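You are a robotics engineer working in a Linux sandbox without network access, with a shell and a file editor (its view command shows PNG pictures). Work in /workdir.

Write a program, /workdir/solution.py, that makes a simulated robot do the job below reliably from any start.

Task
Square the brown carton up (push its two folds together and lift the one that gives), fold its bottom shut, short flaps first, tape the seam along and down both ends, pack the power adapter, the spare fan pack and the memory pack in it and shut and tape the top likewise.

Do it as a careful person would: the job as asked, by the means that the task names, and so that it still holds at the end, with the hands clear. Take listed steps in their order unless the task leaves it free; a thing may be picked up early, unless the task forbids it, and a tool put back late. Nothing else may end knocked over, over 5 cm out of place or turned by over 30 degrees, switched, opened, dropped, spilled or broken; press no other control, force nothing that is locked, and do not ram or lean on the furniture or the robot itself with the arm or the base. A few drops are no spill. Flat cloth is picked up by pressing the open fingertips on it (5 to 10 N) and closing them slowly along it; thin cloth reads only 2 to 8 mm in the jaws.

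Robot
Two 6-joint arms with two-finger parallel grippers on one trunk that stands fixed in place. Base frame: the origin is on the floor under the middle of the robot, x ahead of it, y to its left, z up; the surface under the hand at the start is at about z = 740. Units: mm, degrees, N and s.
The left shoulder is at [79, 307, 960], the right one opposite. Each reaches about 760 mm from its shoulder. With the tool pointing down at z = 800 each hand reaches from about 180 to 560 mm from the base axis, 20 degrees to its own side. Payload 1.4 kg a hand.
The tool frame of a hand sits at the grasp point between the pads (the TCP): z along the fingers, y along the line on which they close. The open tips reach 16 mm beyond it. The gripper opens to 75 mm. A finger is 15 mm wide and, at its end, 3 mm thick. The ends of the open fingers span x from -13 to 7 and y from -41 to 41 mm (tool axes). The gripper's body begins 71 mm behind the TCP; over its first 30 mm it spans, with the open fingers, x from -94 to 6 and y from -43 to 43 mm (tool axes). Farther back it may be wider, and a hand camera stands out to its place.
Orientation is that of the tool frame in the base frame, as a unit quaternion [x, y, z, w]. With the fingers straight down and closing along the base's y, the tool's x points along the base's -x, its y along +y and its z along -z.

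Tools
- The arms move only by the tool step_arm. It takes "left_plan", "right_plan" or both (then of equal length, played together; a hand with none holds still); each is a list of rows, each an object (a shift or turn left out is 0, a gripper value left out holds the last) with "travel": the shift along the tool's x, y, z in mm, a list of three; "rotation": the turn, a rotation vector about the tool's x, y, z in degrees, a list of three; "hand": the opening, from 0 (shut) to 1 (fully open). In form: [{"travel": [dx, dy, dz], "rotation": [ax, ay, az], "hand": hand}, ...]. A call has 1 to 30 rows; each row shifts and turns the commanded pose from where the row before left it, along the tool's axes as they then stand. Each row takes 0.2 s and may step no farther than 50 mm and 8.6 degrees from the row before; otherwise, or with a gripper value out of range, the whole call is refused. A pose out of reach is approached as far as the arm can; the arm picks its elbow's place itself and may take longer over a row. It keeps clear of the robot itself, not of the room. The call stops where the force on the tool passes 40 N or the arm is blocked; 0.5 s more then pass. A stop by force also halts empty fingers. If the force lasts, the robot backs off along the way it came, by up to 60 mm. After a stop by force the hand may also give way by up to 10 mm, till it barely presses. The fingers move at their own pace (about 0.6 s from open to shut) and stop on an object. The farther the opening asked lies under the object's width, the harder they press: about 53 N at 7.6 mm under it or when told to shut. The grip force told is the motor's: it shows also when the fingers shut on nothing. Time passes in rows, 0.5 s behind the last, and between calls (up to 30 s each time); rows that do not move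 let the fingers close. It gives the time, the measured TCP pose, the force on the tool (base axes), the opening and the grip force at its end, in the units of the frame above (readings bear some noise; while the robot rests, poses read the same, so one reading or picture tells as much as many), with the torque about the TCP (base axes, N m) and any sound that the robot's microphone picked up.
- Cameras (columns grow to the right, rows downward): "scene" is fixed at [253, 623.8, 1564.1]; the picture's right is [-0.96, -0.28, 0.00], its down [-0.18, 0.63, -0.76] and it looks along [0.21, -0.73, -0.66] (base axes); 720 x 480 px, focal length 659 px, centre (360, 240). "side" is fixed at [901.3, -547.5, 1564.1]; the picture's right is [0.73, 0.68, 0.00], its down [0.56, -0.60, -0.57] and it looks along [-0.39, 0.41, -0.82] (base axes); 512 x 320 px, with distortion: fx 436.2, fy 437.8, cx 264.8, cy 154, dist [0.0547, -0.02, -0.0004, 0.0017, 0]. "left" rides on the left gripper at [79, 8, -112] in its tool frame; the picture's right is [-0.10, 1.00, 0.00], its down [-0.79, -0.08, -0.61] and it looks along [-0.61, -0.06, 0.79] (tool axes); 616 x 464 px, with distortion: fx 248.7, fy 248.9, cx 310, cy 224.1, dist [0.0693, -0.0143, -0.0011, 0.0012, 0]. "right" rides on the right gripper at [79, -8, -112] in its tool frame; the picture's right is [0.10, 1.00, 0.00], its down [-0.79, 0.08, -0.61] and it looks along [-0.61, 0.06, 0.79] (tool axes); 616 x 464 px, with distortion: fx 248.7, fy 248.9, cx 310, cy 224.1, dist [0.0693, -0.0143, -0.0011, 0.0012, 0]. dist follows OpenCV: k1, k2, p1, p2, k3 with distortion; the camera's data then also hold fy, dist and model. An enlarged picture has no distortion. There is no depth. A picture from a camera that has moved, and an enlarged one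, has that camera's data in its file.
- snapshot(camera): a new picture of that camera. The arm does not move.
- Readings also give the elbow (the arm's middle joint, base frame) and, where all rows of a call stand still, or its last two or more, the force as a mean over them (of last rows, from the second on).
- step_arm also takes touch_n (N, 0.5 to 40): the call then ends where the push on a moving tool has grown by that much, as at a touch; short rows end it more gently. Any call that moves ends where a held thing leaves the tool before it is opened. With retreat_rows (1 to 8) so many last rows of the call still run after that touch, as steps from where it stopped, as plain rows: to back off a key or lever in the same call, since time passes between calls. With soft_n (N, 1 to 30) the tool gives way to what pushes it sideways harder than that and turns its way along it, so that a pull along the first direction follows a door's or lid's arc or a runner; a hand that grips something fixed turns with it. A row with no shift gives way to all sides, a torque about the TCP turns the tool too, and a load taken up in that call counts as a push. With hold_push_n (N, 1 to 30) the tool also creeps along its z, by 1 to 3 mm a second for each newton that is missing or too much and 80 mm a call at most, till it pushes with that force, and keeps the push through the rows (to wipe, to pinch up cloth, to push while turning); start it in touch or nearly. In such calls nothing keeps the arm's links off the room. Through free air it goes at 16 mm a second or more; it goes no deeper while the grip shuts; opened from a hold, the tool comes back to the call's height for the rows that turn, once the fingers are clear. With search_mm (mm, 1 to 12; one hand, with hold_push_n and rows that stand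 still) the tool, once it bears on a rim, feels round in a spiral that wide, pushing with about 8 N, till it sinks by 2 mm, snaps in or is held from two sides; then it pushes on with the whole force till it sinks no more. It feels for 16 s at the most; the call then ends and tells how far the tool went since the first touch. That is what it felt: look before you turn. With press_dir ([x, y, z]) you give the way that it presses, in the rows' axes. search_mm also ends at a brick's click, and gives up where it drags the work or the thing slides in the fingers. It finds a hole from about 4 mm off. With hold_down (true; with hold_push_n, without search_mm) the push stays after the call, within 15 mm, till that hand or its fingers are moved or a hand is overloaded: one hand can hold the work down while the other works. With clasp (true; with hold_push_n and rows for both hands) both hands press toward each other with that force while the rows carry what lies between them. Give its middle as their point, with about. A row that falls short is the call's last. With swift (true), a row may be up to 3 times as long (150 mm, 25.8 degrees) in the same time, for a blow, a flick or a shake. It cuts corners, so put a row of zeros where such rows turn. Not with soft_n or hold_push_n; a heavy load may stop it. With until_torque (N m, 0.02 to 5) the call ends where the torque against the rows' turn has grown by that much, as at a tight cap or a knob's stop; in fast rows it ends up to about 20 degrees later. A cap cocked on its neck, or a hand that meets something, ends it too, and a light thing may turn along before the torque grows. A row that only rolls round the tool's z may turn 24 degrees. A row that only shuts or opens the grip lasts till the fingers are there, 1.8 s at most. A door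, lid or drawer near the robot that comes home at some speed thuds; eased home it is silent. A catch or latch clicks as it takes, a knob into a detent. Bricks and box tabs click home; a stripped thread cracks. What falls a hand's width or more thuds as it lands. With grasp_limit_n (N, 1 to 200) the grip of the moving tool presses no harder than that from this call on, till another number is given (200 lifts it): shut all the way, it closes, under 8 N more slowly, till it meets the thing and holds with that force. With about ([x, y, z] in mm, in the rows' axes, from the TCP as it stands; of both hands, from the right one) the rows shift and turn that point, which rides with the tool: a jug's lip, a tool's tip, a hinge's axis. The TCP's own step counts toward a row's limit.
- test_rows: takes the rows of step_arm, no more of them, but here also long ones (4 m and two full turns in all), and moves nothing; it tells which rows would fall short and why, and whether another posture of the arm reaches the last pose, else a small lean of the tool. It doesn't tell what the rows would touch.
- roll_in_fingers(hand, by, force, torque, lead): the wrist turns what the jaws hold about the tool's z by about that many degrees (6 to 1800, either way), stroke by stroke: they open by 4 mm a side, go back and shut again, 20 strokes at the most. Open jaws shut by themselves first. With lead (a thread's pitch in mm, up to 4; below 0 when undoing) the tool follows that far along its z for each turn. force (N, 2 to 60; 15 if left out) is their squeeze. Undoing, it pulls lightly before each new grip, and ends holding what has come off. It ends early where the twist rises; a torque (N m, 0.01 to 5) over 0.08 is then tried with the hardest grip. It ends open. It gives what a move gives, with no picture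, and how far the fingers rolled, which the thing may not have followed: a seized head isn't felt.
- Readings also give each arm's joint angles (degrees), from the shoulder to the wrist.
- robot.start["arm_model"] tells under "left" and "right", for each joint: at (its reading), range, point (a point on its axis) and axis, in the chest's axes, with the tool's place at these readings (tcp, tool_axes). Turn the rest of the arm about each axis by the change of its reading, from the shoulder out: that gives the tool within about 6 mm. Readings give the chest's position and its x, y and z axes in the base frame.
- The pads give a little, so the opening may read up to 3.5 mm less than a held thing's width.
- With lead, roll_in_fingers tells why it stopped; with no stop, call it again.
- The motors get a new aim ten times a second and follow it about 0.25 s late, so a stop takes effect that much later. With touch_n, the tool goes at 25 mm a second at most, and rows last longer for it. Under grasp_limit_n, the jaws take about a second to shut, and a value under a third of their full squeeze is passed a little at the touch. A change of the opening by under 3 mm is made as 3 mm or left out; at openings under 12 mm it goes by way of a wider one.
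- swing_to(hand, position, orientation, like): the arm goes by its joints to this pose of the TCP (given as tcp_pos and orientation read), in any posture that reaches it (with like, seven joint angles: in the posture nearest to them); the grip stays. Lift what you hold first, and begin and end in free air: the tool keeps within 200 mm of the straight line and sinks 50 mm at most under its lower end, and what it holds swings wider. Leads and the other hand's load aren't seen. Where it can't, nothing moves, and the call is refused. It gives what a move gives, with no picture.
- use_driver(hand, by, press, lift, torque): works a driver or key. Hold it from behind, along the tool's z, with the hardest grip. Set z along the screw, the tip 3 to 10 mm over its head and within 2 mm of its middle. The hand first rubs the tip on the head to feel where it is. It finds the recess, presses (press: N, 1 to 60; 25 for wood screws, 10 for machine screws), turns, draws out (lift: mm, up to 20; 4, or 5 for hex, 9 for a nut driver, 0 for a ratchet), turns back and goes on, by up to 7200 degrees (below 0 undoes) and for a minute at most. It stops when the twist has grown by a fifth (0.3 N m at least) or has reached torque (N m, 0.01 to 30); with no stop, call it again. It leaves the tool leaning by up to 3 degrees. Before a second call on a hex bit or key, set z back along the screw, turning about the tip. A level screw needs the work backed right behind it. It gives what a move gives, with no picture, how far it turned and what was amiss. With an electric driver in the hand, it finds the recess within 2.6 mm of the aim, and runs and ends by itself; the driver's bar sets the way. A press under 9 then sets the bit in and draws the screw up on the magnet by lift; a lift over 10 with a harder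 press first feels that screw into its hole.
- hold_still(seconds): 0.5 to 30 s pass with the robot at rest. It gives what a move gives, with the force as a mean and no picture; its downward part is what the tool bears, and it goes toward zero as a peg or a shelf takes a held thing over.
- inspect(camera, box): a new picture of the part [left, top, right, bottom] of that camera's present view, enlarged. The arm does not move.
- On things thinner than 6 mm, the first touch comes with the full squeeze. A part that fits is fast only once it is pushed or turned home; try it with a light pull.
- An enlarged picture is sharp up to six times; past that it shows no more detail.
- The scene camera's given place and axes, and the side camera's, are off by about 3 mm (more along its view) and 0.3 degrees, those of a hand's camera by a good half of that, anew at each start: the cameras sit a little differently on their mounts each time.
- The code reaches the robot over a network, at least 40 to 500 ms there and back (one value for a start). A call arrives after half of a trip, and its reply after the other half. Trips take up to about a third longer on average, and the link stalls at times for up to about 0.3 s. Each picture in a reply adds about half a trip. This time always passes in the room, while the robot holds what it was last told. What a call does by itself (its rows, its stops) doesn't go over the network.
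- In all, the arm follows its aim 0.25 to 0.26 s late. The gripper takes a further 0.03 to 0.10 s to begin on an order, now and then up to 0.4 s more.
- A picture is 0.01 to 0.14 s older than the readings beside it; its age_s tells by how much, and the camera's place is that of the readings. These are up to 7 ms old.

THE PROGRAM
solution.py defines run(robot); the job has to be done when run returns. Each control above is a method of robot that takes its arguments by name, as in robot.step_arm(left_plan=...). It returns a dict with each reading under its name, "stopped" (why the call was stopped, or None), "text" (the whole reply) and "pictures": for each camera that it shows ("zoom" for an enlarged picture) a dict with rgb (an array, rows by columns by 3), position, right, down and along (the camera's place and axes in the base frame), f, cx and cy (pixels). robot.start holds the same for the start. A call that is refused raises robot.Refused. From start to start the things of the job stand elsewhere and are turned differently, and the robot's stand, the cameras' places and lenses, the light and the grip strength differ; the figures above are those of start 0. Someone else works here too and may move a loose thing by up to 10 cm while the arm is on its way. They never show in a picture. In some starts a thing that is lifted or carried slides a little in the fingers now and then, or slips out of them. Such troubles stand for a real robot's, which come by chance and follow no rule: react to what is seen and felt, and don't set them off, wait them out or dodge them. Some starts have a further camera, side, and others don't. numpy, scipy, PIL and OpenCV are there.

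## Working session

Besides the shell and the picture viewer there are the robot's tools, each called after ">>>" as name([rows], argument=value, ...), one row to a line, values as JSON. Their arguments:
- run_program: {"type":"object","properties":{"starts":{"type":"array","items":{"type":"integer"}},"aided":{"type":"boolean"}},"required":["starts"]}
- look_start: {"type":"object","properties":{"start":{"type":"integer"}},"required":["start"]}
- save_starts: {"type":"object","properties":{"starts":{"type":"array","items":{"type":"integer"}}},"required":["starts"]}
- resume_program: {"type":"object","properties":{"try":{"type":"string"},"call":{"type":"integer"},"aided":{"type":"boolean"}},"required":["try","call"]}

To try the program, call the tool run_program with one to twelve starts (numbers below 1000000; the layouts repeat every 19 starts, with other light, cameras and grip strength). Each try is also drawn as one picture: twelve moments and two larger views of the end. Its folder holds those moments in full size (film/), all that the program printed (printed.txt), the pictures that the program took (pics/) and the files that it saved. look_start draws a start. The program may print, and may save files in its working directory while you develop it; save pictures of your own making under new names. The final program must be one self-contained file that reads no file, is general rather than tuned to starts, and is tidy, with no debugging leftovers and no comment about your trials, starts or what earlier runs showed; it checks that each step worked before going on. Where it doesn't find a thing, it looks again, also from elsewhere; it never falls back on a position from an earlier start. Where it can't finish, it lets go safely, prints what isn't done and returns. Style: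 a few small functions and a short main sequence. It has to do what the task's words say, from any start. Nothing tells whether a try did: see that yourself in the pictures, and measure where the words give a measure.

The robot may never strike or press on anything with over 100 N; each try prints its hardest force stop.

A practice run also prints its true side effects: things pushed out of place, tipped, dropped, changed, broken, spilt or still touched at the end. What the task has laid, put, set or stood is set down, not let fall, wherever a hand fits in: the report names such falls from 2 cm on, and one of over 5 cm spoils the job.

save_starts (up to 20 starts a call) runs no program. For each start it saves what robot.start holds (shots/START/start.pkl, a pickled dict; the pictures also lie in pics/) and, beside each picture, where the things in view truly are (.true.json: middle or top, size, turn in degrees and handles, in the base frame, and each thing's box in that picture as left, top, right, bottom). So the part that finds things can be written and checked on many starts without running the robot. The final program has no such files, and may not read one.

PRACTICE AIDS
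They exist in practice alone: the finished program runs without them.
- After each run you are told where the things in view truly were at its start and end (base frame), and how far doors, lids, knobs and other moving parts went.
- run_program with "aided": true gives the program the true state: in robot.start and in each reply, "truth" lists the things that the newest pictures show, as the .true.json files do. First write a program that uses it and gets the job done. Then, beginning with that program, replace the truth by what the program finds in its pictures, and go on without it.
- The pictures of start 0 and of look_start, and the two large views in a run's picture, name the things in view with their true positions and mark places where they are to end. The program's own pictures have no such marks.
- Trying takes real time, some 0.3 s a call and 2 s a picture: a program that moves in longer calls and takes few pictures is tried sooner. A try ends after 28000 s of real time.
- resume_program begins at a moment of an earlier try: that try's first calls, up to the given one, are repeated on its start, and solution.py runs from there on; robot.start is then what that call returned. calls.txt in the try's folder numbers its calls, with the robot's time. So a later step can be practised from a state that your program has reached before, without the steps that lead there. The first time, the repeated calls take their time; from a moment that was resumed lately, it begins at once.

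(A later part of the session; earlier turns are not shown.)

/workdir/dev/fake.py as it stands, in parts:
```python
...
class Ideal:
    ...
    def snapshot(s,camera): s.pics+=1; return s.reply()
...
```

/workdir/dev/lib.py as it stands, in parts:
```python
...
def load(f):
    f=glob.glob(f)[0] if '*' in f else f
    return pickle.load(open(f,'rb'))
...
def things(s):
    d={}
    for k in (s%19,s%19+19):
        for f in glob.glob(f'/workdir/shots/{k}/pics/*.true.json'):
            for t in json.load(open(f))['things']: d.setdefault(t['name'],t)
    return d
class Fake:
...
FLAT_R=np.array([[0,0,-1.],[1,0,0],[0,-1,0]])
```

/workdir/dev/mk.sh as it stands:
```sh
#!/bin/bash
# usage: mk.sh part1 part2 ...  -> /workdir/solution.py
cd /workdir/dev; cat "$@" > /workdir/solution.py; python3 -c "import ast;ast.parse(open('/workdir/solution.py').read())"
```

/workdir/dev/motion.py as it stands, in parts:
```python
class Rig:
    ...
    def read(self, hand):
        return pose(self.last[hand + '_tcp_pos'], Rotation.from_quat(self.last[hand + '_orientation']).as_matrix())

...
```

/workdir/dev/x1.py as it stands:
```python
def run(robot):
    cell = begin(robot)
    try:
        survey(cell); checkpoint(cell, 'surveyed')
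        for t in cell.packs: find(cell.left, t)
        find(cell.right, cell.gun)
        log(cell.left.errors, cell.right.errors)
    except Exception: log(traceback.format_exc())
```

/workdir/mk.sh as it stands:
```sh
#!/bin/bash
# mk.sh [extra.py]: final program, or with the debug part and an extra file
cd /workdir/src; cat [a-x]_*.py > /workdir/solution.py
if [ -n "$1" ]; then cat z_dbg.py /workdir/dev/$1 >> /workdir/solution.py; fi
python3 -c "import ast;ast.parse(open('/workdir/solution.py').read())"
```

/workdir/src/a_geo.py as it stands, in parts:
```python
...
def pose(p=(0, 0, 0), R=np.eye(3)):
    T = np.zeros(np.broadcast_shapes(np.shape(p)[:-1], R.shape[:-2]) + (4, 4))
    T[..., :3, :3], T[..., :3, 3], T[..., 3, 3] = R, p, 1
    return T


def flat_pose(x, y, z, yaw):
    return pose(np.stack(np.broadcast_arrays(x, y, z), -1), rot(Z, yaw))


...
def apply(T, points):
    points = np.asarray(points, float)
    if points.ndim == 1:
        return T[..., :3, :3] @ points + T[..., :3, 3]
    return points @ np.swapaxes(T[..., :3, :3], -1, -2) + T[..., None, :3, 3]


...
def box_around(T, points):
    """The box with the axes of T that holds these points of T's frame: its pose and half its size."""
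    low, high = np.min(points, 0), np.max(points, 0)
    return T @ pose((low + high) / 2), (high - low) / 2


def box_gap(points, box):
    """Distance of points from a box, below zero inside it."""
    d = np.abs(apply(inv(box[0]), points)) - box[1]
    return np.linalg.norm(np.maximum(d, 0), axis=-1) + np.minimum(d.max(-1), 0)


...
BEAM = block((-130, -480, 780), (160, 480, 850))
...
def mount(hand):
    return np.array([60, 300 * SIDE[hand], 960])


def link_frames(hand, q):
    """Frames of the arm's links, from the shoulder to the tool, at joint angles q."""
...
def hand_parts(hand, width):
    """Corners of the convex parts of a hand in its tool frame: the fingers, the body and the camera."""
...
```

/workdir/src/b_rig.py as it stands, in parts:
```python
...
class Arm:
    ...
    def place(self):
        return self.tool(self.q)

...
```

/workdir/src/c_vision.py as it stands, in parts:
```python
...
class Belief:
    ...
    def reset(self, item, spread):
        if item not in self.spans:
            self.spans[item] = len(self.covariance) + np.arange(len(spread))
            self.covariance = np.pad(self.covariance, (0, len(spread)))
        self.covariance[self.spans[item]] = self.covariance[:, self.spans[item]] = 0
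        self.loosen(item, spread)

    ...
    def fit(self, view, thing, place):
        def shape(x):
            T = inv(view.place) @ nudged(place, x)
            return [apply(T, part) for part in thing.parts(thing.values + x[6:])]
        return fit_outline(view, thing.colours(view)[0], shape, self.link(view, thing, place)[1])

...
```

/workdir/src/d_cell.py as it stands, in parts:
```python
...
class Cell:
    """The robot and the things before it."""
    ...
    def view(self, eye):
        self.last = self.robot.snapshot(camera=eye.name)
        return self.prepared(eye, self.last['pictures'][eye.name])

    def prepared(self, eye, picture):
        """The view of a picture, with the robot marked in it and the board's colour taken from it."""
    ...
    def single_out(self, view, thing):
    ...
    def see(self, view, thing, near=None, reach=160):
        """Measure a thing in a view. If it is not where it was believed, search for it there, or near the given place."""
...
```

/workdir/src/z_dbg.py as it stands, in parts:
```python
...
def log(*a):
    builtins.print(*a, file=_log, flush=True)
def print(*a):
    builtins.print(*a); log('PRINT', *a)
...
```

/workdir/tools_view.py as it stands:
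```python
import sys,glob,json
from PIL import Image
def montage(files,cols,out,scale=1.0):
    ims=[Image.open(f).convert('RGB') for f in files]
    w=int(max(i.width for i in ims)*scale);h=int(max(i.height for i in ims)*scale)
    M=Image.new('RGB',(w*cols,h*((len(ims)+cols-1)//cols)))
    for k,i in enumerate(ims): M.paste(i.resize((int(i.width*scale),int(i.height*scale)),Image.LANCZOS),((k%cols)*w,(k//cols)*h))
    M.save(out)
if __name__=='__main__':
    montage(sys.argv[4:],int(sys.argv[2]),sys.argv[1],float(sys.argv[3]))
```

>>> run_program(starts=[0,2,9,15], aided=true)

```text
start 0: the program ran to its end; ended at 4 s after 3 calls; force stops 0; side effects: none; picture: runs/057_start0/film.png
truly, at the start (base frame, mm): brown carton middle [474.0, -205.0, 750.0], turned -90.0 degrees; power adapter middle [619.0, -30.0, 763.0], turned -39.0 degrees; brown carton inside top [434.0, -205.0, 826.0], turned -90.0 degrees; spare fan pack middle [492.0, 3.0, 761.0], turned -49.0 degrees; memory pack middle [507.0, 146.0, 758.0], turned -27.0 degrees; brown carton back bottom flap middle [391.0, -355.0, 759.0], turned to 0.0 degrees (shut 90.0, open 0.0); brown carton front bottom flap middle [390.0, -205.0, 750.0], turned to 0.0 degrees (shut 90.0, open 0.0); brown carton left bottom flap middle [394.0, -170.0, 756.0], turned to 0.0 degrees (shut 90.0, open 0.0); brown carton back wall middle [474.0, -355.0, 759.0], turned to 178.0 degrees (shut 90.0, open 0.0); grey work board middle [504.0, -280.0, 744.0], turned -90.0 degrees; brown carton left wall middle [474.0, -170.0, 756.0], turned to 2.0 degrees (shut 90.0, open 0.0); brown carton back top flap middle [558.0, -355.0, 759.0], turned to 0.0 degrees (shut 90.0, open 0.0); brown carton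 front top flap middle [558.0, -205.0, 750.0], turned to 0.0 degrees (shut 90.0, open 0.0); brown carton left top flap middle [554.0, -170.0, 756.0], turned to 0.0 degrees (shut 90.0, open 0.0); red tape gun middle [501.0, -589.0, 777.0], turned 6.0 degrees
truly, at the end (base frame, mm): brown carton middle [474.0, -205.0, 750.0], turned -90.0 degrees; power adapter middle [619.0, -30.0, 763.0], turned -39.0 degrees; brown carton inside top [434.0, -205.0, 826.0], turned -90.0 degrees; spare fan pack middle [492.0, 3.0, 761.0], turned -49.0 degrees; memory pack middle [507.0, 146.0, 758.0], turned -27.0 degrees; brown carton back bottom flap middle [391.0, -355.0, 759.0], turned to 0.0 degrees (shut 90.0, open 0.0); brown carton back wall middle [474.0, -355.0, 759.0], turned to 178.0 degrees (shut 90.0, open 0.0); brown carton front bottom flap middle [390.0, -205.0, 750.0], turned to 0.0 degrees (shut 90.0, open 0.0); brown carton left bottom flap middle [394.0, -170.0, 756.0], turned to 0.0 degrees (shut 90.0, open 0.0); grey work board middle [504.0, -280.0, 744.0], turned -90.0 degrees; brown carton back top flap middle [558.0, -355.0, 759.0], turned to 0.0 degrees (shut 90.0, open 0.0); red tape gun middle [501.0, -589.0, 777.0], turned 6.0 degrees; brown carton left wall middle [474.0, -170.0, 756.0], turned to 2.0 degrees (shut 90.0, open 0.0); brown carton front top flap middle [558.0, -205.0, 750.0], turned to 0.0 degrees (shut 90.0, open 0.0); brown carton left top flap middle [554.0, -170.0, 756.0], turned to 0.0 degrees (shut 90.0, open 0.0)
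truly, parts that move: brown carton back bottom flap turns from 90 (shut) to 0 (open) degrees: 0 at the start, 0 to 0 on the way, 0 at the end; brown carton front bottom flap turns from 90 (shut) to 0 (open) degrees: 0 at the start, 0 to 0 on the way, 0 at the end; brown carton left bottom flap turns from 90 (shut) to 0 (open) degrees: 0 at the start, 0 to 0 on the way, 0 at the end; brown carton back wall turns from 90 (shut) to 0 (open) degrees: 178 at the start, 178 to 178 on the way, 178 at the end; brown carton left wall turns from 90 (shut) to 0 (open) degrees: 2 at the start, 2 to 2 on the way, 2 at the end; brown carton back top flap turns from 90 (shut) to 0 (open) degrees: 0 at the start, 0 to 0 on the way, 0 at the end; brown carton front top flap turns from 90 (shut) to 0 (open) degrees: 0 at the start, 0 to 0 on the way, 0 at the end; brown carton left top flap turns from 90 (shut) to 0 (open) degrees: 0 at the start, 0 to 0 on the way, 0 at the end

start 2: the program ran to its end; ended at 6 s after 3 calls; force stops 0; side effects: none; picture: runs/057_start2/film.png
truly, at the start (base frame, mm): brown carton middle [330.0, -55.0, 750.0], turned -90.0 degrees; power adapter middle [452.0, 132.0, 763.0], turned -87.0 degrees; brown carton inside top [290.0, -55.0, 826.0], turned -90.0 degrees; spare fan pack middle [217.0, 118.0, 761.0], turned -120.0 degrees; memory pack middle [444.0, 279.0, 758.0], turned 72.0 degrees; brown carton back wall middle [330.0, -205.0, 759.0], turned to 178.0 degrees (shut 90.0, open 0.0); grey work board middle [360.0, -130.0, 744.0], turned -90.0 degrees; brown carton left wall middle [330.0, -20.0, 756.0], turned to 2.0 degrees (shut 90.0, open 0.0); brown carton front bottom flap middle [246.0, -55.0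, 750.0], turned to 0.0 degrees (shut 90.0, open 0.0); brown carton back bottom flap middle [246.0, -205.0, 759.0], turned to 0.0 degrees (shut 90.0, open 0.0); brown carton left bottom flap middle [250.0, -20.0, 756.0], turned to 0.0 degrees (shut 90.0, open 0.0); brown carton front top flap middle [414.0, -55.0, 750.0], turned to 0.0 degrees (shut 90.0, open 0.0); brown carton back top flap middle [414.0, -205.0, 759.0], turned to 0.0 degrees (shut 90.0, open 0.0); brown carton right wall middle [330.0, -240.0, 752.0], turned to 2.0 degrees (shut 90.0, open 0.0); brown carton left top flap middle [410.0, -20.0, 756.0], turned to 0.0 degrees (shut 90.0, open 0.0); brown carton right bottom flap middle [250.0, -240.0, 752.0], turned to -0.0 degrees (shut 90.0, open 0.0)
truly, at the end (base frame, mm): brown carton middle [330.0, -55.0, 750.0], turned -90.0 degrees; power adapter middle [452.0, 132.0, 763.0], turned -87.0 degrees; brown carton inside top [290.0, -55.0, 826.0], turned -90.0 degrees; spare fan pack middle [217.0, 118.0, 761.0], turned -120.0 degrees; memory pack middle [444.0, 279.0, 758.0], turned 72.0 degrees; red tape gun middle [356.0, -438.0, 777.0], turned 6.0 degrees; brown carton right bottom flap middle [250.0, -240.0, 752.0], turned to -0.0 degrees (shut 90.0, open 0.0); brown carton right wall middle [330.0, -240.0, 752.0], turned to 2.0 degrees (shut 90.0, open 0.0); brown carton back wall middle [330.0, -205.0, 759.0], turned to 178.0 degrees (shut 90.0, open 0.0); brown carton back bottom flap middle [246.0, -205.0, 759.0], turned to 0.0 degrees (shut 90.0, open 0.0); brown carton right top flap middle [410.0, -240.0, 752.0], turned to -0.0 degrees (shut 90.0, open 0.0); brown carton back top flap middle [414.0, -205.0, 759.0], turned to 0.0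 degrees (shut 90.0, open 0.0); grey work board middle [360.0, -130.0, 744.0], turned -90.0 degrees; brown carton front bottom flap middle [246.0, -55.0, 750.0], turned to 0.0 degrees (shut 90.0, open 0.0); brown carton front top flap middle [414.0, -55.0, 750.0], turned to 0.0 degrees (shut 90.0, open 0.0)
truly, parts that move: brown carton back wall turns from 90 (shut) to 0 (open) degrees: 178 at the start, 178 to 178 on the way, 178 at the end; brown carton left wall turns from 90 (shut) to 0 (open) degrees: 2 at the start, 2 to 2 on the way, 2 at the end; brown carton front bottom flap turns from 90 (shut) to 0 (open) degrees: 0 at the start, 0 to 0 on the way, 0 at the end; brown carton back bottom flap turns from 90 (shut) to 0 (open) degrees: 0 at the start, 0 to 0 on the way, 0 at the end; brown carton left bottom flap turns from 90 (shut) to 0 (open) degrees: 0 at the start, 0 to 0 on the way, 0 at the end; brown carton front top flap turns from 90 (shut) to 0 (open) degrees: 0 at the start, 0 to 0 on the way, 0 at the end; brown carton back top flap turns from 90 (shut) to 0 (open) degrees: 0 at the start, 0 to 0 on the way, 0 at the end; brown carton right wall turns from 90 (shut) to 0 (open) degrees: 2 at the start, 2 to 2 on the way, 2 at the end

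start 9: the program ran to its end; ended at 6 s after 3 calls; force stops 0; side effects: none; picture: runs/057_start9/film.png
truly, at the start (base frame, mm): brown carton middle [526.0, -183.0, 750.0], turned -90.0 degrees; power adapter middle [690.0, -16.0, 763.0], turned -9.0 degrees; brown carton inside top [486.0, -183.0, 826.0], turned -90.0 degrees; spare fan pack middle [429.0, -16.0, 761.0], turned -115.0 degrees; memory pack middle [677.0, 125.0, 758.0], turned -95.0 degrees; brown carton left bottom flap middle [446.0, -148.0, 756.0], turned to 0.0 degrees (shut 90.0, open 0.0); brown carton front bottom flap middle [442.0, -183.0, 750.0], turned to 0.0 degrees (shut 90.0, open 0.0); brown carton back bottom flap middle [443.0, -333.0, 759.0], turned to 0.0 degrees (shut 90.0, open 0.0); brown carton left wall middle [526.0, -148.0, 756.0], turned to 2.0 degrees (shut 90.0, open 0.0); brown carton right bottom flap middle [447.0, -368.0, 752.0], turned to -0.0 degrees (shut 90.0, open 0.0); brown carton back wall middle [526.0, -333.0, 759.0], turned to 178.0 degrees (shut 90.0, open 0.0); grey work board middle [556.0, -258.0, 744.0], turned -90.0 degrees; brown carton right wall middle [526.0, -368.0, 752.0], turned to 2.0 degrees (shut 90.0, open 0.0); brown carton left top flap middle [606.0, -148.0, 756.0], turned to 0.0 degrees (shut 90.0, open 0.0); brown carton front top flap middle [610.0, -183.0, 750.0], turned to 0.0 degrees (shut 90.0, open 0.0); brown carton back top flap middle [610.0, -333.0, 759.0], turned to 0.0 degrees (shut 90.0, open 0.0)
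truly, at the end (base frame, mm): brown carton middle [526.0, -183.0, 750.0], turned -90.0 degrees; power adapter middle [690.0, -16.0, 763.0], turned -9.0 degrees; brown carton inside top [486.0, -183.0, 826.0], turned -90.0 degrees; spare fan pack middle [429.0, -16.0, 761.0], turned -115.0 degrees; memory pack middle [677.0, 125.0, 758.0], turned -95.0 degrees; brown carton back bottom flap middle [443.0, -333.0, 759.0], turned to 0.0 degrees (shut 90.0, open 0.0); brown carton right bottom flap middle [447.0, -368.0, 752.0], turned to -0.0 degrees (shut 90.0, open 0.0); brown carton right wall middle [526.0, -368.0, 752.0], turned to 2.0 degrees (shut 90.0, open 0.0); brown carton back wall middle [526.0, -333.0, 759.0], turned to 178.0 degrees (shut 90.0, open 0.0); brown carton front bottom flap middle [442.0, -183.0, 750.0], turned to 0.0 degrees (shut 90.0, open 0.0); brown carton left bottom flap middle [446.0, -148.0, 756.0], turned to 0.0 degrees (shut 90.0, open 0.0); grey work board middle [556.0, -258.0, 744.0], turned -90.0 degrees; red tape gun middle [553.0, -567.0, 777.0], turned 6.0 degrees; brown carton right top flap middle [606.0, -368.0, 752.0], turned to -0.0 degrees (shut 90.0, open 0.0); brown carton back top flap middle [610.0, -333.0, 759.0], turned to 0.0 degrees (shut 90.0, open 0.0); brown carton left wall middle [526.0, -148.0, 756.0], turned to 2.0 degrees (shut 90.0, open 0.0)
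truly, parts that move: brown carton left bottom flap turns from 90 (shut) to 0 (open) degrees: 0 at the start, 0 to 0 on the way, 0 at the end; brown carton front bottom flap turns from 90 (shut) to 0 (open) degrees: 0 at the start, 0 to 0 on the way, 0 at the end; brown carton back bottom flap turns from 90 (shut) to 0 (open) degrees: 0 at the start, 0 to 0 on the way, 0 at the end; brown carton left wall turns from 90 (shut) to 0 (open) degrees: 2 at the start, 2 to 2 on the way, 2 at the end; brown carton right bottom flap turns from 90 (shut) to 0 (open) degrees: -0 at the start, -0 to -0 on the way, -0 at the end; brown carton back wall turns from 90 (shut) to 0 (open) degrees: 178 at the start, 178 to 178 on the way, 178 at the end; brown carton right wall turns from 90 (shut) to 0 (open) degrees: 2 at the start, 2 to 2 on the way, 2 at the end; brown carton left top flap turns from 90 (shut) to 0 (open) degrees: 0 at the start, 0 to 0 on the way, 0 at the end

start 15: the program ran to its end; ended at 5 s after 3 calls; force stops 0; side effects: none; picture: runs/057_start15/film.png
truly, at the start (base frame, mm): brown carton middle [375.0, -129.0, 750.0], turned -90.0 degrees; power adapter middle [526.0, 106.0, 763.0], turned -71.0 degrees; brown carton inside top [335.0, -129.0, 826.0], turned -90.0 degrees; spare fan pack middle [302.0, 67.0, 761.0], turned -155.0 degrees; memory pack middle [420.0, 240.0, 757.0], turned -104.0 degrees; brown carton back wall middle [375.0, -279.0, 759.0], turned to 178.0 degrees (shut 90.0, open 0.0); grey work board middle [405.0, -204.0, 744.0], turned -90.0 degrees; brown carton back bottom flap middle [292.0, -279.0, 759.0], turned to 0.0 degrees (shut 90.0, open 0.0); brown carton right wall middle [375.0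, -314.0, 752.0], turned to 2.0 degrees (shut 90.0, open 0.0); brown carton back top flap middle [459.0, -278.0, 759.0], turned to 0.0 degrees (shut 90.0, open 0.0); brown carton right bottom flap middle [296.0, -314.0, 752.0], turned to -0.0 degrees (shut 90.0, open 0.0); brown carton left wall middle [375.0, -94.0, 756.0], turned to 2.0 degrees (shut 90.0, open 0.0); brown carton front bottom flap middle [291.0, -129.0, 750.0], turned to 0.0 degrees (shut 90.0, open 0.0); brown carton right top flap middle [455.0, -313.0, 752.0], turned to -0.0 degrees (shut 90.0, open 0.0); brown carton front top flap middle [459.0, -128.0, 750.0], turned to 0.0 degrees (shut 90.0, open 0.0); brown carton left bottom flap middle [295.0, -94.0, 756.0], turned to 0.0 degrees (shut 90.0, open 0.0)
truly, at the end (base frame, mm): brown carton middle [375.0, -129.0, 750.0], turned -90.0 degrees; power adapter middle [526.0, 106.0, 763.0], turned -71.0 degrees; brown carton inside top [335.0, -129.0, 826.0], turned -90.0 degrees; spare fan pack middle [302.0, 67.0, 761.0], turned -155.0 degrees; memory pack middle [420.0, 240.0, 757.0], turned -104.0 degrees; brown carton right bottom flap middle [296.0, -314.0, 752.0], turned to -0.0 degrees (shut 90.0, open 0.0); brown carton back bottom flap middle [292.0, -279.0, 759.0], turned to 0.0 degrees (shut 90.0, open 0.0); brown carton right wall middle [375.0, -314.0, 752.0], turned to 2.0 degrees (shut 90.0, open 0.0); red tape gun middle [402.0, -512.0, 777.0], turned 6.0 degrees; brown carton back wall middle [375.0, -279.0, 759.0], turned to 178.0 degrees (shut 90.0, open 0.0); brown carton right top flap middle [455.0, -313.0, 752.0], turned to -0.0 degrees (shut 90.0, open 0.0); brown carton back top flap middle [459.0, -278.0, 759.0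], turned to 0.0 degrees (shut 90.0, open 0.0); grey work board middle [405.0, -204.0, 744.0], turned -90.0 degrees; brown carton front bottom flap middle [291.0, -129.0, 750.0], turned to 0.0 degrees (shut 90.0, open 0.0); brown carton left bottom flap middle [295.0, -94.0, 756.0], turned to 0.0 degrees (shut 90.0, open 0.0); brown carton left wall middle [375.0, -94.0, 756.0], turned to 2.0 degrees (shut 90.0, open 0.0)
truly, parts that move: brown carton back wall turns from 90 (shut) to 0 (open) degrees: 178 at the start, 178 to 178 on the way, 178 at the end; brown carton back bottom flap turns from 90 (shut) to 0 (open) degrees: 0 at the start, 0 to 0 on the way, 0 at the end; brown carton right wall turns from 90 (shut) to 0 (open) degrees: 2 at the start, 2 to 2 on the way, 2 at the end; brown carton back top flap turns from 90 (shut) to 0 (open) degrees: 0 at the start, 0 to 0 on the way, 0 at the end; brown carton right bottom flap turns from 90 (shut) to 0 (open) degrees: -0 at the start, -0 to -0 on the way, -0 at the end; brown carton left wall turns from 90 (shut) to 0 (open) degrees: 2 at the start, 2 to 2 on the way, 2 at the end; brown carton front bottom flap turns from 90 (shut) to 0 (open) degrees: 0 at the start, 0 to 0 on the way, 0 at the end; brown carton right top flap turns from 90 (shut) to 0 (open) degrees: -0 at the start, -0 to -0 on the way, -0 at the end
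```

```bash
cd /workdir; cat runs/057_start0/log.txt; cat runs/057_start0/calls.txt
```

```text
   see1 [0] scene carton 1.00/145 doubt 9.6 at [ 474. -280.  753.] y90 err [  3.1 -10.3   1.3   0.   -0.1   0.2] true [88.  0. nan  0.  0.  0. nan  0.  0.] est [88.  0.  0. -0.  0. -0.  0.  0. -0.]
Traceback (most recent call last):
  File "solution.py", line 1065, in run
    survey(cell); checkpoint(cell, 'surveyed')
    ~~~~~~^^^^^^
  File "solution.py", line 923, in survey
    view = cell.view(cell.scene)
  File "solution.py", line 790, in view
    return self.prepared(eye, self.last['pictures'][eye.name])
           ~~~~~~~~~~~~~^^^^^^^^^^^^^^^^^^^^^^^^^^^^^^^^^^^^^^
  File "solution.py", line 1027, in prepared
    v = _prepared(self, eye, picture); v.picture = picture
  File "solution.py", line 797, in prepared
    view.hide_arm(arm)
    ~~~~~~~~~~~~~^^^^^
  File "solution.py", line 457, in hide_arm
    for part in hand_parts(arm.name, arm.width)[:3 if arm is self.eye else 4]:
                                     ^^^^^^^^^
  File "solution.py", line 268, in width
    return self.cell.last[self.name + '_gripper_width']
           ~~~~~~~~~~~~~~^^^^^^^^^^^^^^^^^^^^^^^^^^^^^^
KeyError: 'left_gripper_width'

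1 2.0 s step_arm
2 3.8 s step_arm
3 4.1 s snapshot
```

```bash
cd /workdir; python3 - <<'E'
s=open('src/d_cell.py').read()
s=s.replace("self.last = self.robot.snapshot(camera=eye.name)\n","self.last = {**self.last, **self.robot.snapshot(camera=eye.name)}\n")
open('src/d_cell.py','w').write(s)
E
./mk.sh x1.py; cat > log.sh <<'E'
#!/bin/bash
# log.sh [start]: log of the newest try (of that start)
cd /workdir; cat $(ls -d runs/*start${1:-*} | tail -1)/log.txt
E
cat > pics.sh <<'E'
#!/bin/bash
# pics.sh start cols scale n1 n2 ...: montage of pictures of the newest try of that start
cd /workdir; d=$(ls -d runs/*start$1 | tail -1); c=$2; s=$3; shift 3; f=""
for n in "$@"; do f="$f $d/s$(printf %03d $n).jpg"; done
python3 tools_view.py v/a.png $c $s $f
E
chmod +x pics.sh
```

```text
(no output)
```

>>> run_program(starts=[0], aided=true)

```text
start 0: the program ran to its end; ended at 44 s after 32 calls; force stops 0; side effects: none; picture: runs/058_start0/film.png
truly, at the start (base frame, mm): brown carton middle [474.0, -205.0, 750.0], turned -90.0 degrees; power adapter middle [619.0, -30.0, 763.0], turned -39.0 degrees; brown carton inside top [434.0, -205.0, 826.0], turned -90.0 degrees; spare fan pack middle [492.0, 3.0, 761.0], turned -49.0 degrees; memory pack middle [507.0, 146.0, 758.0], turned -27.0 degrees; brown carton back bottom flap middle [391.0, -355.0, 759.0], turned to 0.0 degrees (shut 90.0, open 0.0); brown carton front bottom flap middle [390.0, -205.0, 750.0], turned to 0.0 degrees (shut 90.0, open 0.0); brown carton left bottom flap middle [394.0, -170.0, 756.0], turned to 0.0 degrees (shut 90.0, open 0.0); brown carton back wall middle [474.0, -355.0, 759.0], turned to 178.0 degrees (shut 90.0, open 0.0); grey work board middle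 [504.0, -280.0, 744.0], turned -90.0 degrees; brown carton left wall middle [474.0, -170.0, 756.0], turned to 2.0 degrees (shut 90.0, open 0.0); brown carton back top flap middle [558.0, -355.0, 759.0], turned to 0.0 degrees (shut 90.0, open 0.0); brown carton front top flap middle [558.0, -205.0, 750.0], turned to 0.0 degrees (shut 90.0, open 0.0); brown carton left top flap middle [554.0, -170.0, 756.0], turned to 0.0 degrees (shut 90.0, open 0.0); red tape gun middle [501.0, -589.0, 777.0], turned 6.0 degrees
truly, at the end (base frame, mm): brown carton middle [474.0, -205.0, 750.0], turned -90.0 degrees; power adapter middle [619.0, -30.0, 763.0], turned -39.0 degrees; brown carton inside top [434.0, -205.0, 826.0], turned -90.0 degrees; spare fan pack middle [492.0, 3.0, 761.0], turned -49.0 degrees; memory pack middle [507.0, 146.0, 758.0], turned -27.0 degrees; brown carton back bottom flap middle [391.0, -355.0, 759.0], turned to 0.0 degrees (shut 90.0, open 0.0); brown carton right bottom flap middle [395.0, -390.0, 752.0], turned to -0.0 degrees (shut 90.0, open 0.0); brown carton front bottom flap middle [390.0, -205.0, 750.0], turned to 0.0 degrees (shut 90.0, open 0.0); brown carton left bottom flap middle [394.0, -170.0, 756.0], turned to 0.0 degrees (shut 90.0, open 0.0); brown carton back wall middle [474.0, -355.0, 759.0], turned to 178.0 degrees (shut 90.0, open 0.0); grey work board middle [504.0, -280.0, 744.0], turned -90.0 degrees; brown carton left wall middle [474.0, -170.0, 756.0], turned to 2.0 degrees (shut 90.0, open 0.0); brown carton back top flap middle [558.0, -355.0, 759.0], turned to 0.0 degrees (shut 90.0, open 0.0); brown carton front top flap middle [558.0, -205.0, 750.0], turned to 0.0 degrees (shut 90.0, open 0.0); brown carton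 left top flap middle [554.0, -170.0, 756.0], turned to 0.0 degrees (shut 90.0, open 0.0); red tape gun middle [501.0, -589.0, 777.0], turned 6.0 degrees
truly, parts that move: brown carton back bottom flap turns from 90 (shut) to 0 (open) degrees: 0 at the start, 0 to 0 on the way, 0 at the end; brown carton front bottom flap turns from 90 (shut) to 0 (open) degrees: 0 at the start, 0 to 0 on the way, 0 at the end; brown carton left bottom flap turns from 90 (shut) to 0 (open) degrees: 0 at the start, 0 to 0 on the way, 0 at the end; brown carton back wall turns from 90 (shut) to 0 (open) degrees: 178 at the start, 178 to 178 on the way, 178 at the end; brown carton left wall turns from 90 (shut) to 0 (open) degrees: 2 at the start, 2 to 2 on the way, 2 at the end; brown carton back top flap turns from 90 (shut) to 0 (open) degrees: 0 at the start, 0 to 0 on the way, 0 at the end; brown carton front top flap turns from 90 (shut) to 0 (open) degrees: 0 at the start, 0 to 0 on the way, 0 at the end; brown carton left top flap turns from 90 (shut) to 0 (open) degrees: 0 at the start, 0 to 0 on the way, 0 at the end
```

```bash
cd /workdir; ./log.sh | sed 's/true \[.*//'
```

```text
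   see1 [0] scene carton 1.00/145 doubt 9.6 at [ 474. -280.  753.] y90 err [  3.1 -10.3   1.3   0.   -0.1   0.2] 
   see2 [3] scene carton 1.00/131 doubt 9.0 at [ 474. -280.  753.] y90 err [ 2.8 -9.8  1.3  0.  -0.1  0.2] 
   see3 [3] scene board NO
   see4 [3] scene fan pack NO
   see5 [3] scene power adapter NO
   see6 [3] scene memory pack NO
   see7 [3] scene tape gun 0.82/86 doubt 11.5 at [501.0, -589.0, 777.0] tilt 0 err [  6.4 -14.8  -0. ] -0.6
   see8 [5] right carton 0.99/187 doubt 5.6 at [ 474. -280.  753.] y90 err [ 2.4 -9.1  1.4  0.  -0.1  0.1] 
   see9 [5] right board NO
   see10 [7] right carton 1.00/191 doubt 4.7 at [ 474. -280.  753.] y90 err [ 1.3 -4.3  1.4  0.1 -0.1  0.1] 
   see11 [7] right board NO
   see12 [9] right carton 1.00/205 doubt 4.6 at [ 474. -280.  753.] y90 err [ 1.1 -4.   1.4  0.1 -0.1  0.2] 
   see13 [9] right board 0.94/158 doubt 8.6 at [504.0, -280.0, 744.0] tilt 0 err [ 1.6 -2.8  4. ] 0.3
   see14 [11] right carton 0.99/160 doubt 4.4 at [ 474. -280.  753.] y90 err [ 1.2 -3.8  1.4  0.  -0.1  0.2] 
      [12] right hand out of reach, approached as far as the arm can: row 16 (row 16: the arm would meet the robot's body; short by 6.0 mm and 7.0 degrees)
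      [13] right hand out of reach, approached as far as the arm can: row 1 (row 1: the arm would meet the robot's body; short by 14.0 mm and 6.0 degrees)
   see15 [14] right carton 0.99/203 doubt 4.4 at [ 474. -280.  753.] y90 err [ 1.1 -3.6  1.4  0.  -0.1  0.2] 
      [15] right hand out of reach, approached as far as the arm can: row 1 (row 1: the arm would meet the robot's body; short by 30.0 mm and 4.0 degrees)
   see16 [16] right tape gun NO
      [17] right hand out of reach, approached as far as the arm can: row 1 (row 1: the arm would meet the robot's body; short by 28.0 mm and 6.0 degrees)
   see17 [18] right tape gun NO
   see18 [19] scene tape gun 0.76/80 doubt 7.3 at [501.0, -589.0, 777.0] tilt 0 err [ 3.1 -2.5 -0.1] -0.2
      [20] right hand out of reach, approached as far as the arm can: row 9 (row 9: the arm would meet the robot's body; short by 3.0 mm and 7.0 degrees)
   see19 [21] right tape gun NO
      [22] right hand out of reach, approached as far as the arm can: row 1 (row 1: the arm would meet the robot's body; short by 15.0 mm and 6.0 degrees)
   see20 [23] right tape gun NO
   see21 [24] scene tape gun 0.78/82 doubt 6.6 at [501.0, -589.0, 777.0] tilt 0 err [ 3.  -2.2 -0. ] -0.2
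      [25] right hand out of reach, approached as far as the arm can: row 5 (row 5: the arm would meet the robot's body; short by 3.0 mm and 5.0 degrees)
   see22 [26] right tape gun NO
      [27] right hand out of reach, approached as far as the arm can: row 1 (row 1: the arm would meet the robot's body; short by 31.0 mm and 6.0 degrees)
   see23 [28] right tape gun NO
   see24 [29] scene tape gun 0.78/82 doubt 6.3 at [501.0, -589.0, 777.0] tilt 0 err [ 2.9 -1.9 -0. ] -0.1
      [30] right hand out of reach, approached as far as the arm can: row 8 (row 8: joint 6 at its end (1 is at the shoulder); short by 7.0 mm and 6.0 degrees)
   see25 [32] right tape gun NO
Traceback (most recent call last):
  File "solution.py", line 1065, in run
    survey(cell); checkpoint(cell, 'surveyed')
    ~~~~~~^^^^^^
  File "solution.py", line 932, in survey
    find(arm, thing, 330)
    ~~~~^^^^^^^^^^^^^^^^^
  File "solution.py", line 886, in find
    raise Trouble(f'the {thing.name} is not found')
<run_path>.Trouble: the tape gun is not found
```

```bash
cd /workdir; ./pics.sh 0 3 0.75 3 7 9 15 16 17; python3 - <<'E'
exec(open('/workdir/dev/lib.py').read())
for n in (8,10,12,14,15,16,17):
    d=load(f'/workdir/runs/058*/s{n:03d}.pkl'); r=d['state']['items']['right']; print(n,r['order'].round(),d['state']['cell']['last']['right_joint angles'])
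E
```

```text
8 [-30.  20.  97.  57.  61.  32.] [-29.3, 19.2, 0.0, 96.6, 57.3, 61.4, 31.7]
10 [  9.   9.  98.  55.  92. -50.] [9.3, 8.8, 0.0, 97.9, 55.3, 92.4, -49.4]
12 [ 31. -15. 135.  34. 111. -92.] [30.5, -14.9, 0.0, 134.9, 33.8, 111.0, -91.7]
14 [ -17.  -41.  159.   20.   64. -106.] [-16.6, -41.2, 0.0, 158.7, 20.3, 64.0, -106.5]
15 [-44. -21. 158.  16.  50. 105.] [-21.1, -30.5, 0.0, 155.3, 31.7, 57.3, -21.8]
16 [-52.  10. 107.  33.  74.  93.] [-21.1, -30.5, 0.0, 155.3, 31.7, 57.3, -21.8]
17 [-48.  40.  46.  79.  80.  75.] [-21.1, -30.5, 0.0, 155.3, 31.7, 57.3, -21.8]
```

View /workdir/v/a.png

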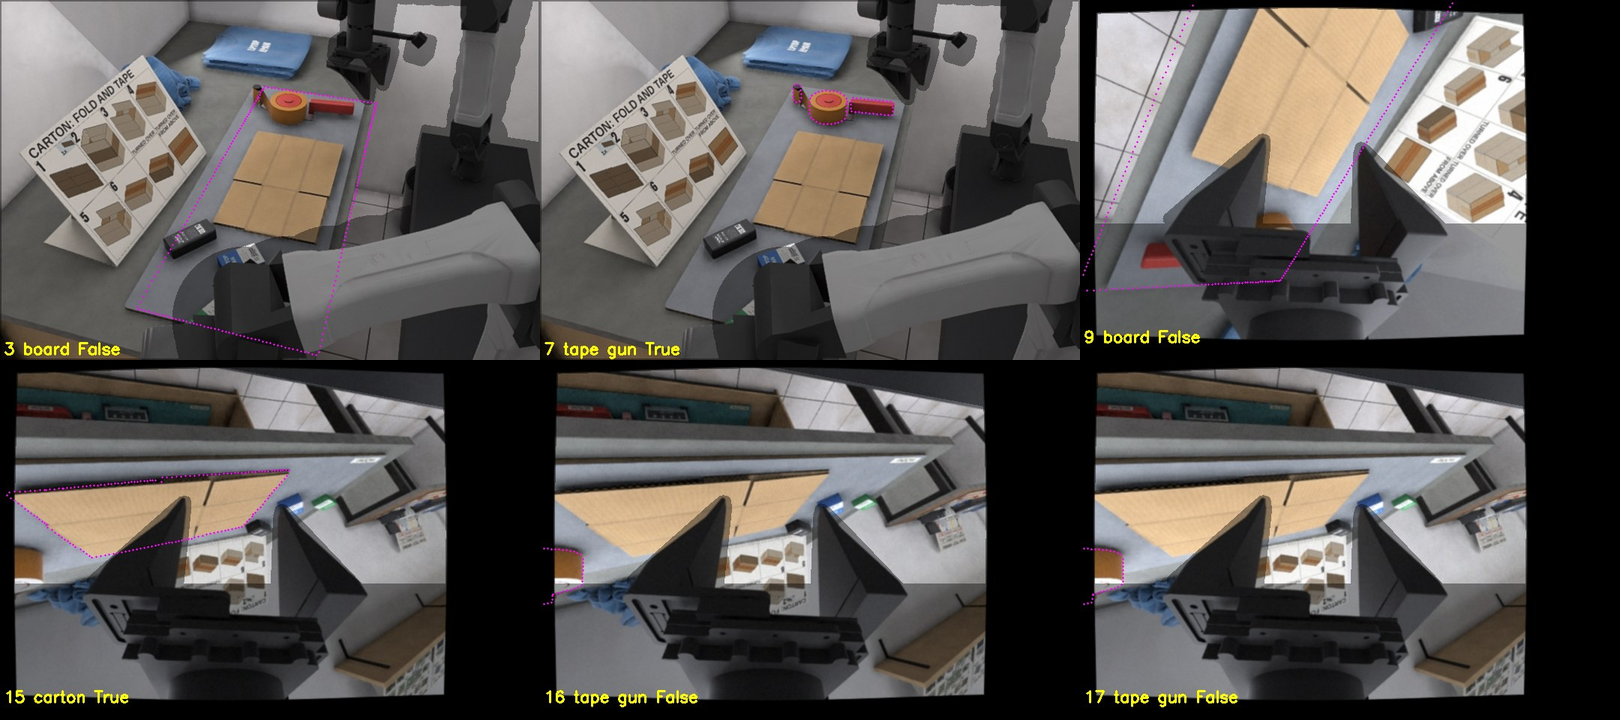

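```bash
cd /workdir; python3 - <<'E'
exec(open('/workdir/dev/lib.py').read())
for q in ([-21.1,-30.5,155.3,31.7,57.3,-21.8],[-16.6,-41.2,158.7,20.3,64.0,-106.5],[-23,5,97,78,90,-3],[-21.7,5.9,103.2,70.7,90.8,-21.6]):
    q=np.array(q); f=link_frames('right',q); pts=apply(f[5],np.vstack(hand_parts('right',75)))
    spine=np.vstack([np.linspace(mount('right')-(0,0,110),mount('right'),6),np.linspace(f[0][:3,3],f[1][:3,3],10)])
    d=cdist(pts,spine); i,j=np.unravel_index(d.argmin(),d.shape); print(d.min(),pts[i],spine[j],box_gap(pts,box_around(np.eye(4),BEAM)).min())
for s in range(0,39,2):
    st=load(f'/workdir/shots/{s}/start.pkl'); c=Cell(Fake(st))
    v=c.prepared(c.scene,st['pictures']['scene']); c.see(v,c.carton,pose((450,-200,754),FLAT_R),300)
    c.board.place=flat_pose(*c.carton.place[:2,3],748,0); c.belief.reset(c.board,(40,40,.5,.1,.1,4)); c.single_out(v,c.board)
    f=c.belief.fit(v,c.board,c.board.place); print(s,round(f.share,2),f.count,(c.board.place[:2,3]+f.change[:2]-things(s)['grey work board']['centre'][:2]).round(),end=' | ')
E
```

```text
49.00421118203864 [ 101.2 -333.7  925.5] [  78.7 -307.2  960. ] 38.639545594403444
121.64988435084915 [ 197.3 -278.9  971.1] [  79.2 -305.7  960. ] 105.13260106346405
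120.57382926904839 [ 203.2 -359.  1119.4] [  92.5 -313.8 1135.3] 167.90076280473474
138.4147988652882 [ 197.3 -401.7 1088. ] [  92.6 -313.  1105.9] 158.7422416320692
0 0.78 155 [ 3. -6.] | 2 0.98 196 [2. 6.] | 4 0.95 240 [-1. -1.] | 6 0.97 223 [ 1. -8.] | 8 0.95 173 [ 2. -2.] | 10 0.91 143 [-3. -3.] | 12 0.91 239 [ -3. -30.] | 14 0.97 240 [ 1. -2.] | 16 0.9 197 [-5. -6.] | 18 0.93 267 [ 4. -1.] | 20 0.89 253 [-2.  6.] | 22 0.92 231 [-1.  5.] | 24 0.98 248 [ 6. -4.] | 26 0.97 173 [  3. -18.] | 28 0.88 201 [-1. -8.] | 30 0.95 184 [-5. -5.] | 32 1.0 249 [ 1. -1.] | 34 0.94 274 [-4.  1.] | 36 0.97 260 [ 2. -6.] | 38 0.86 184 [-2. -4.] | 
```

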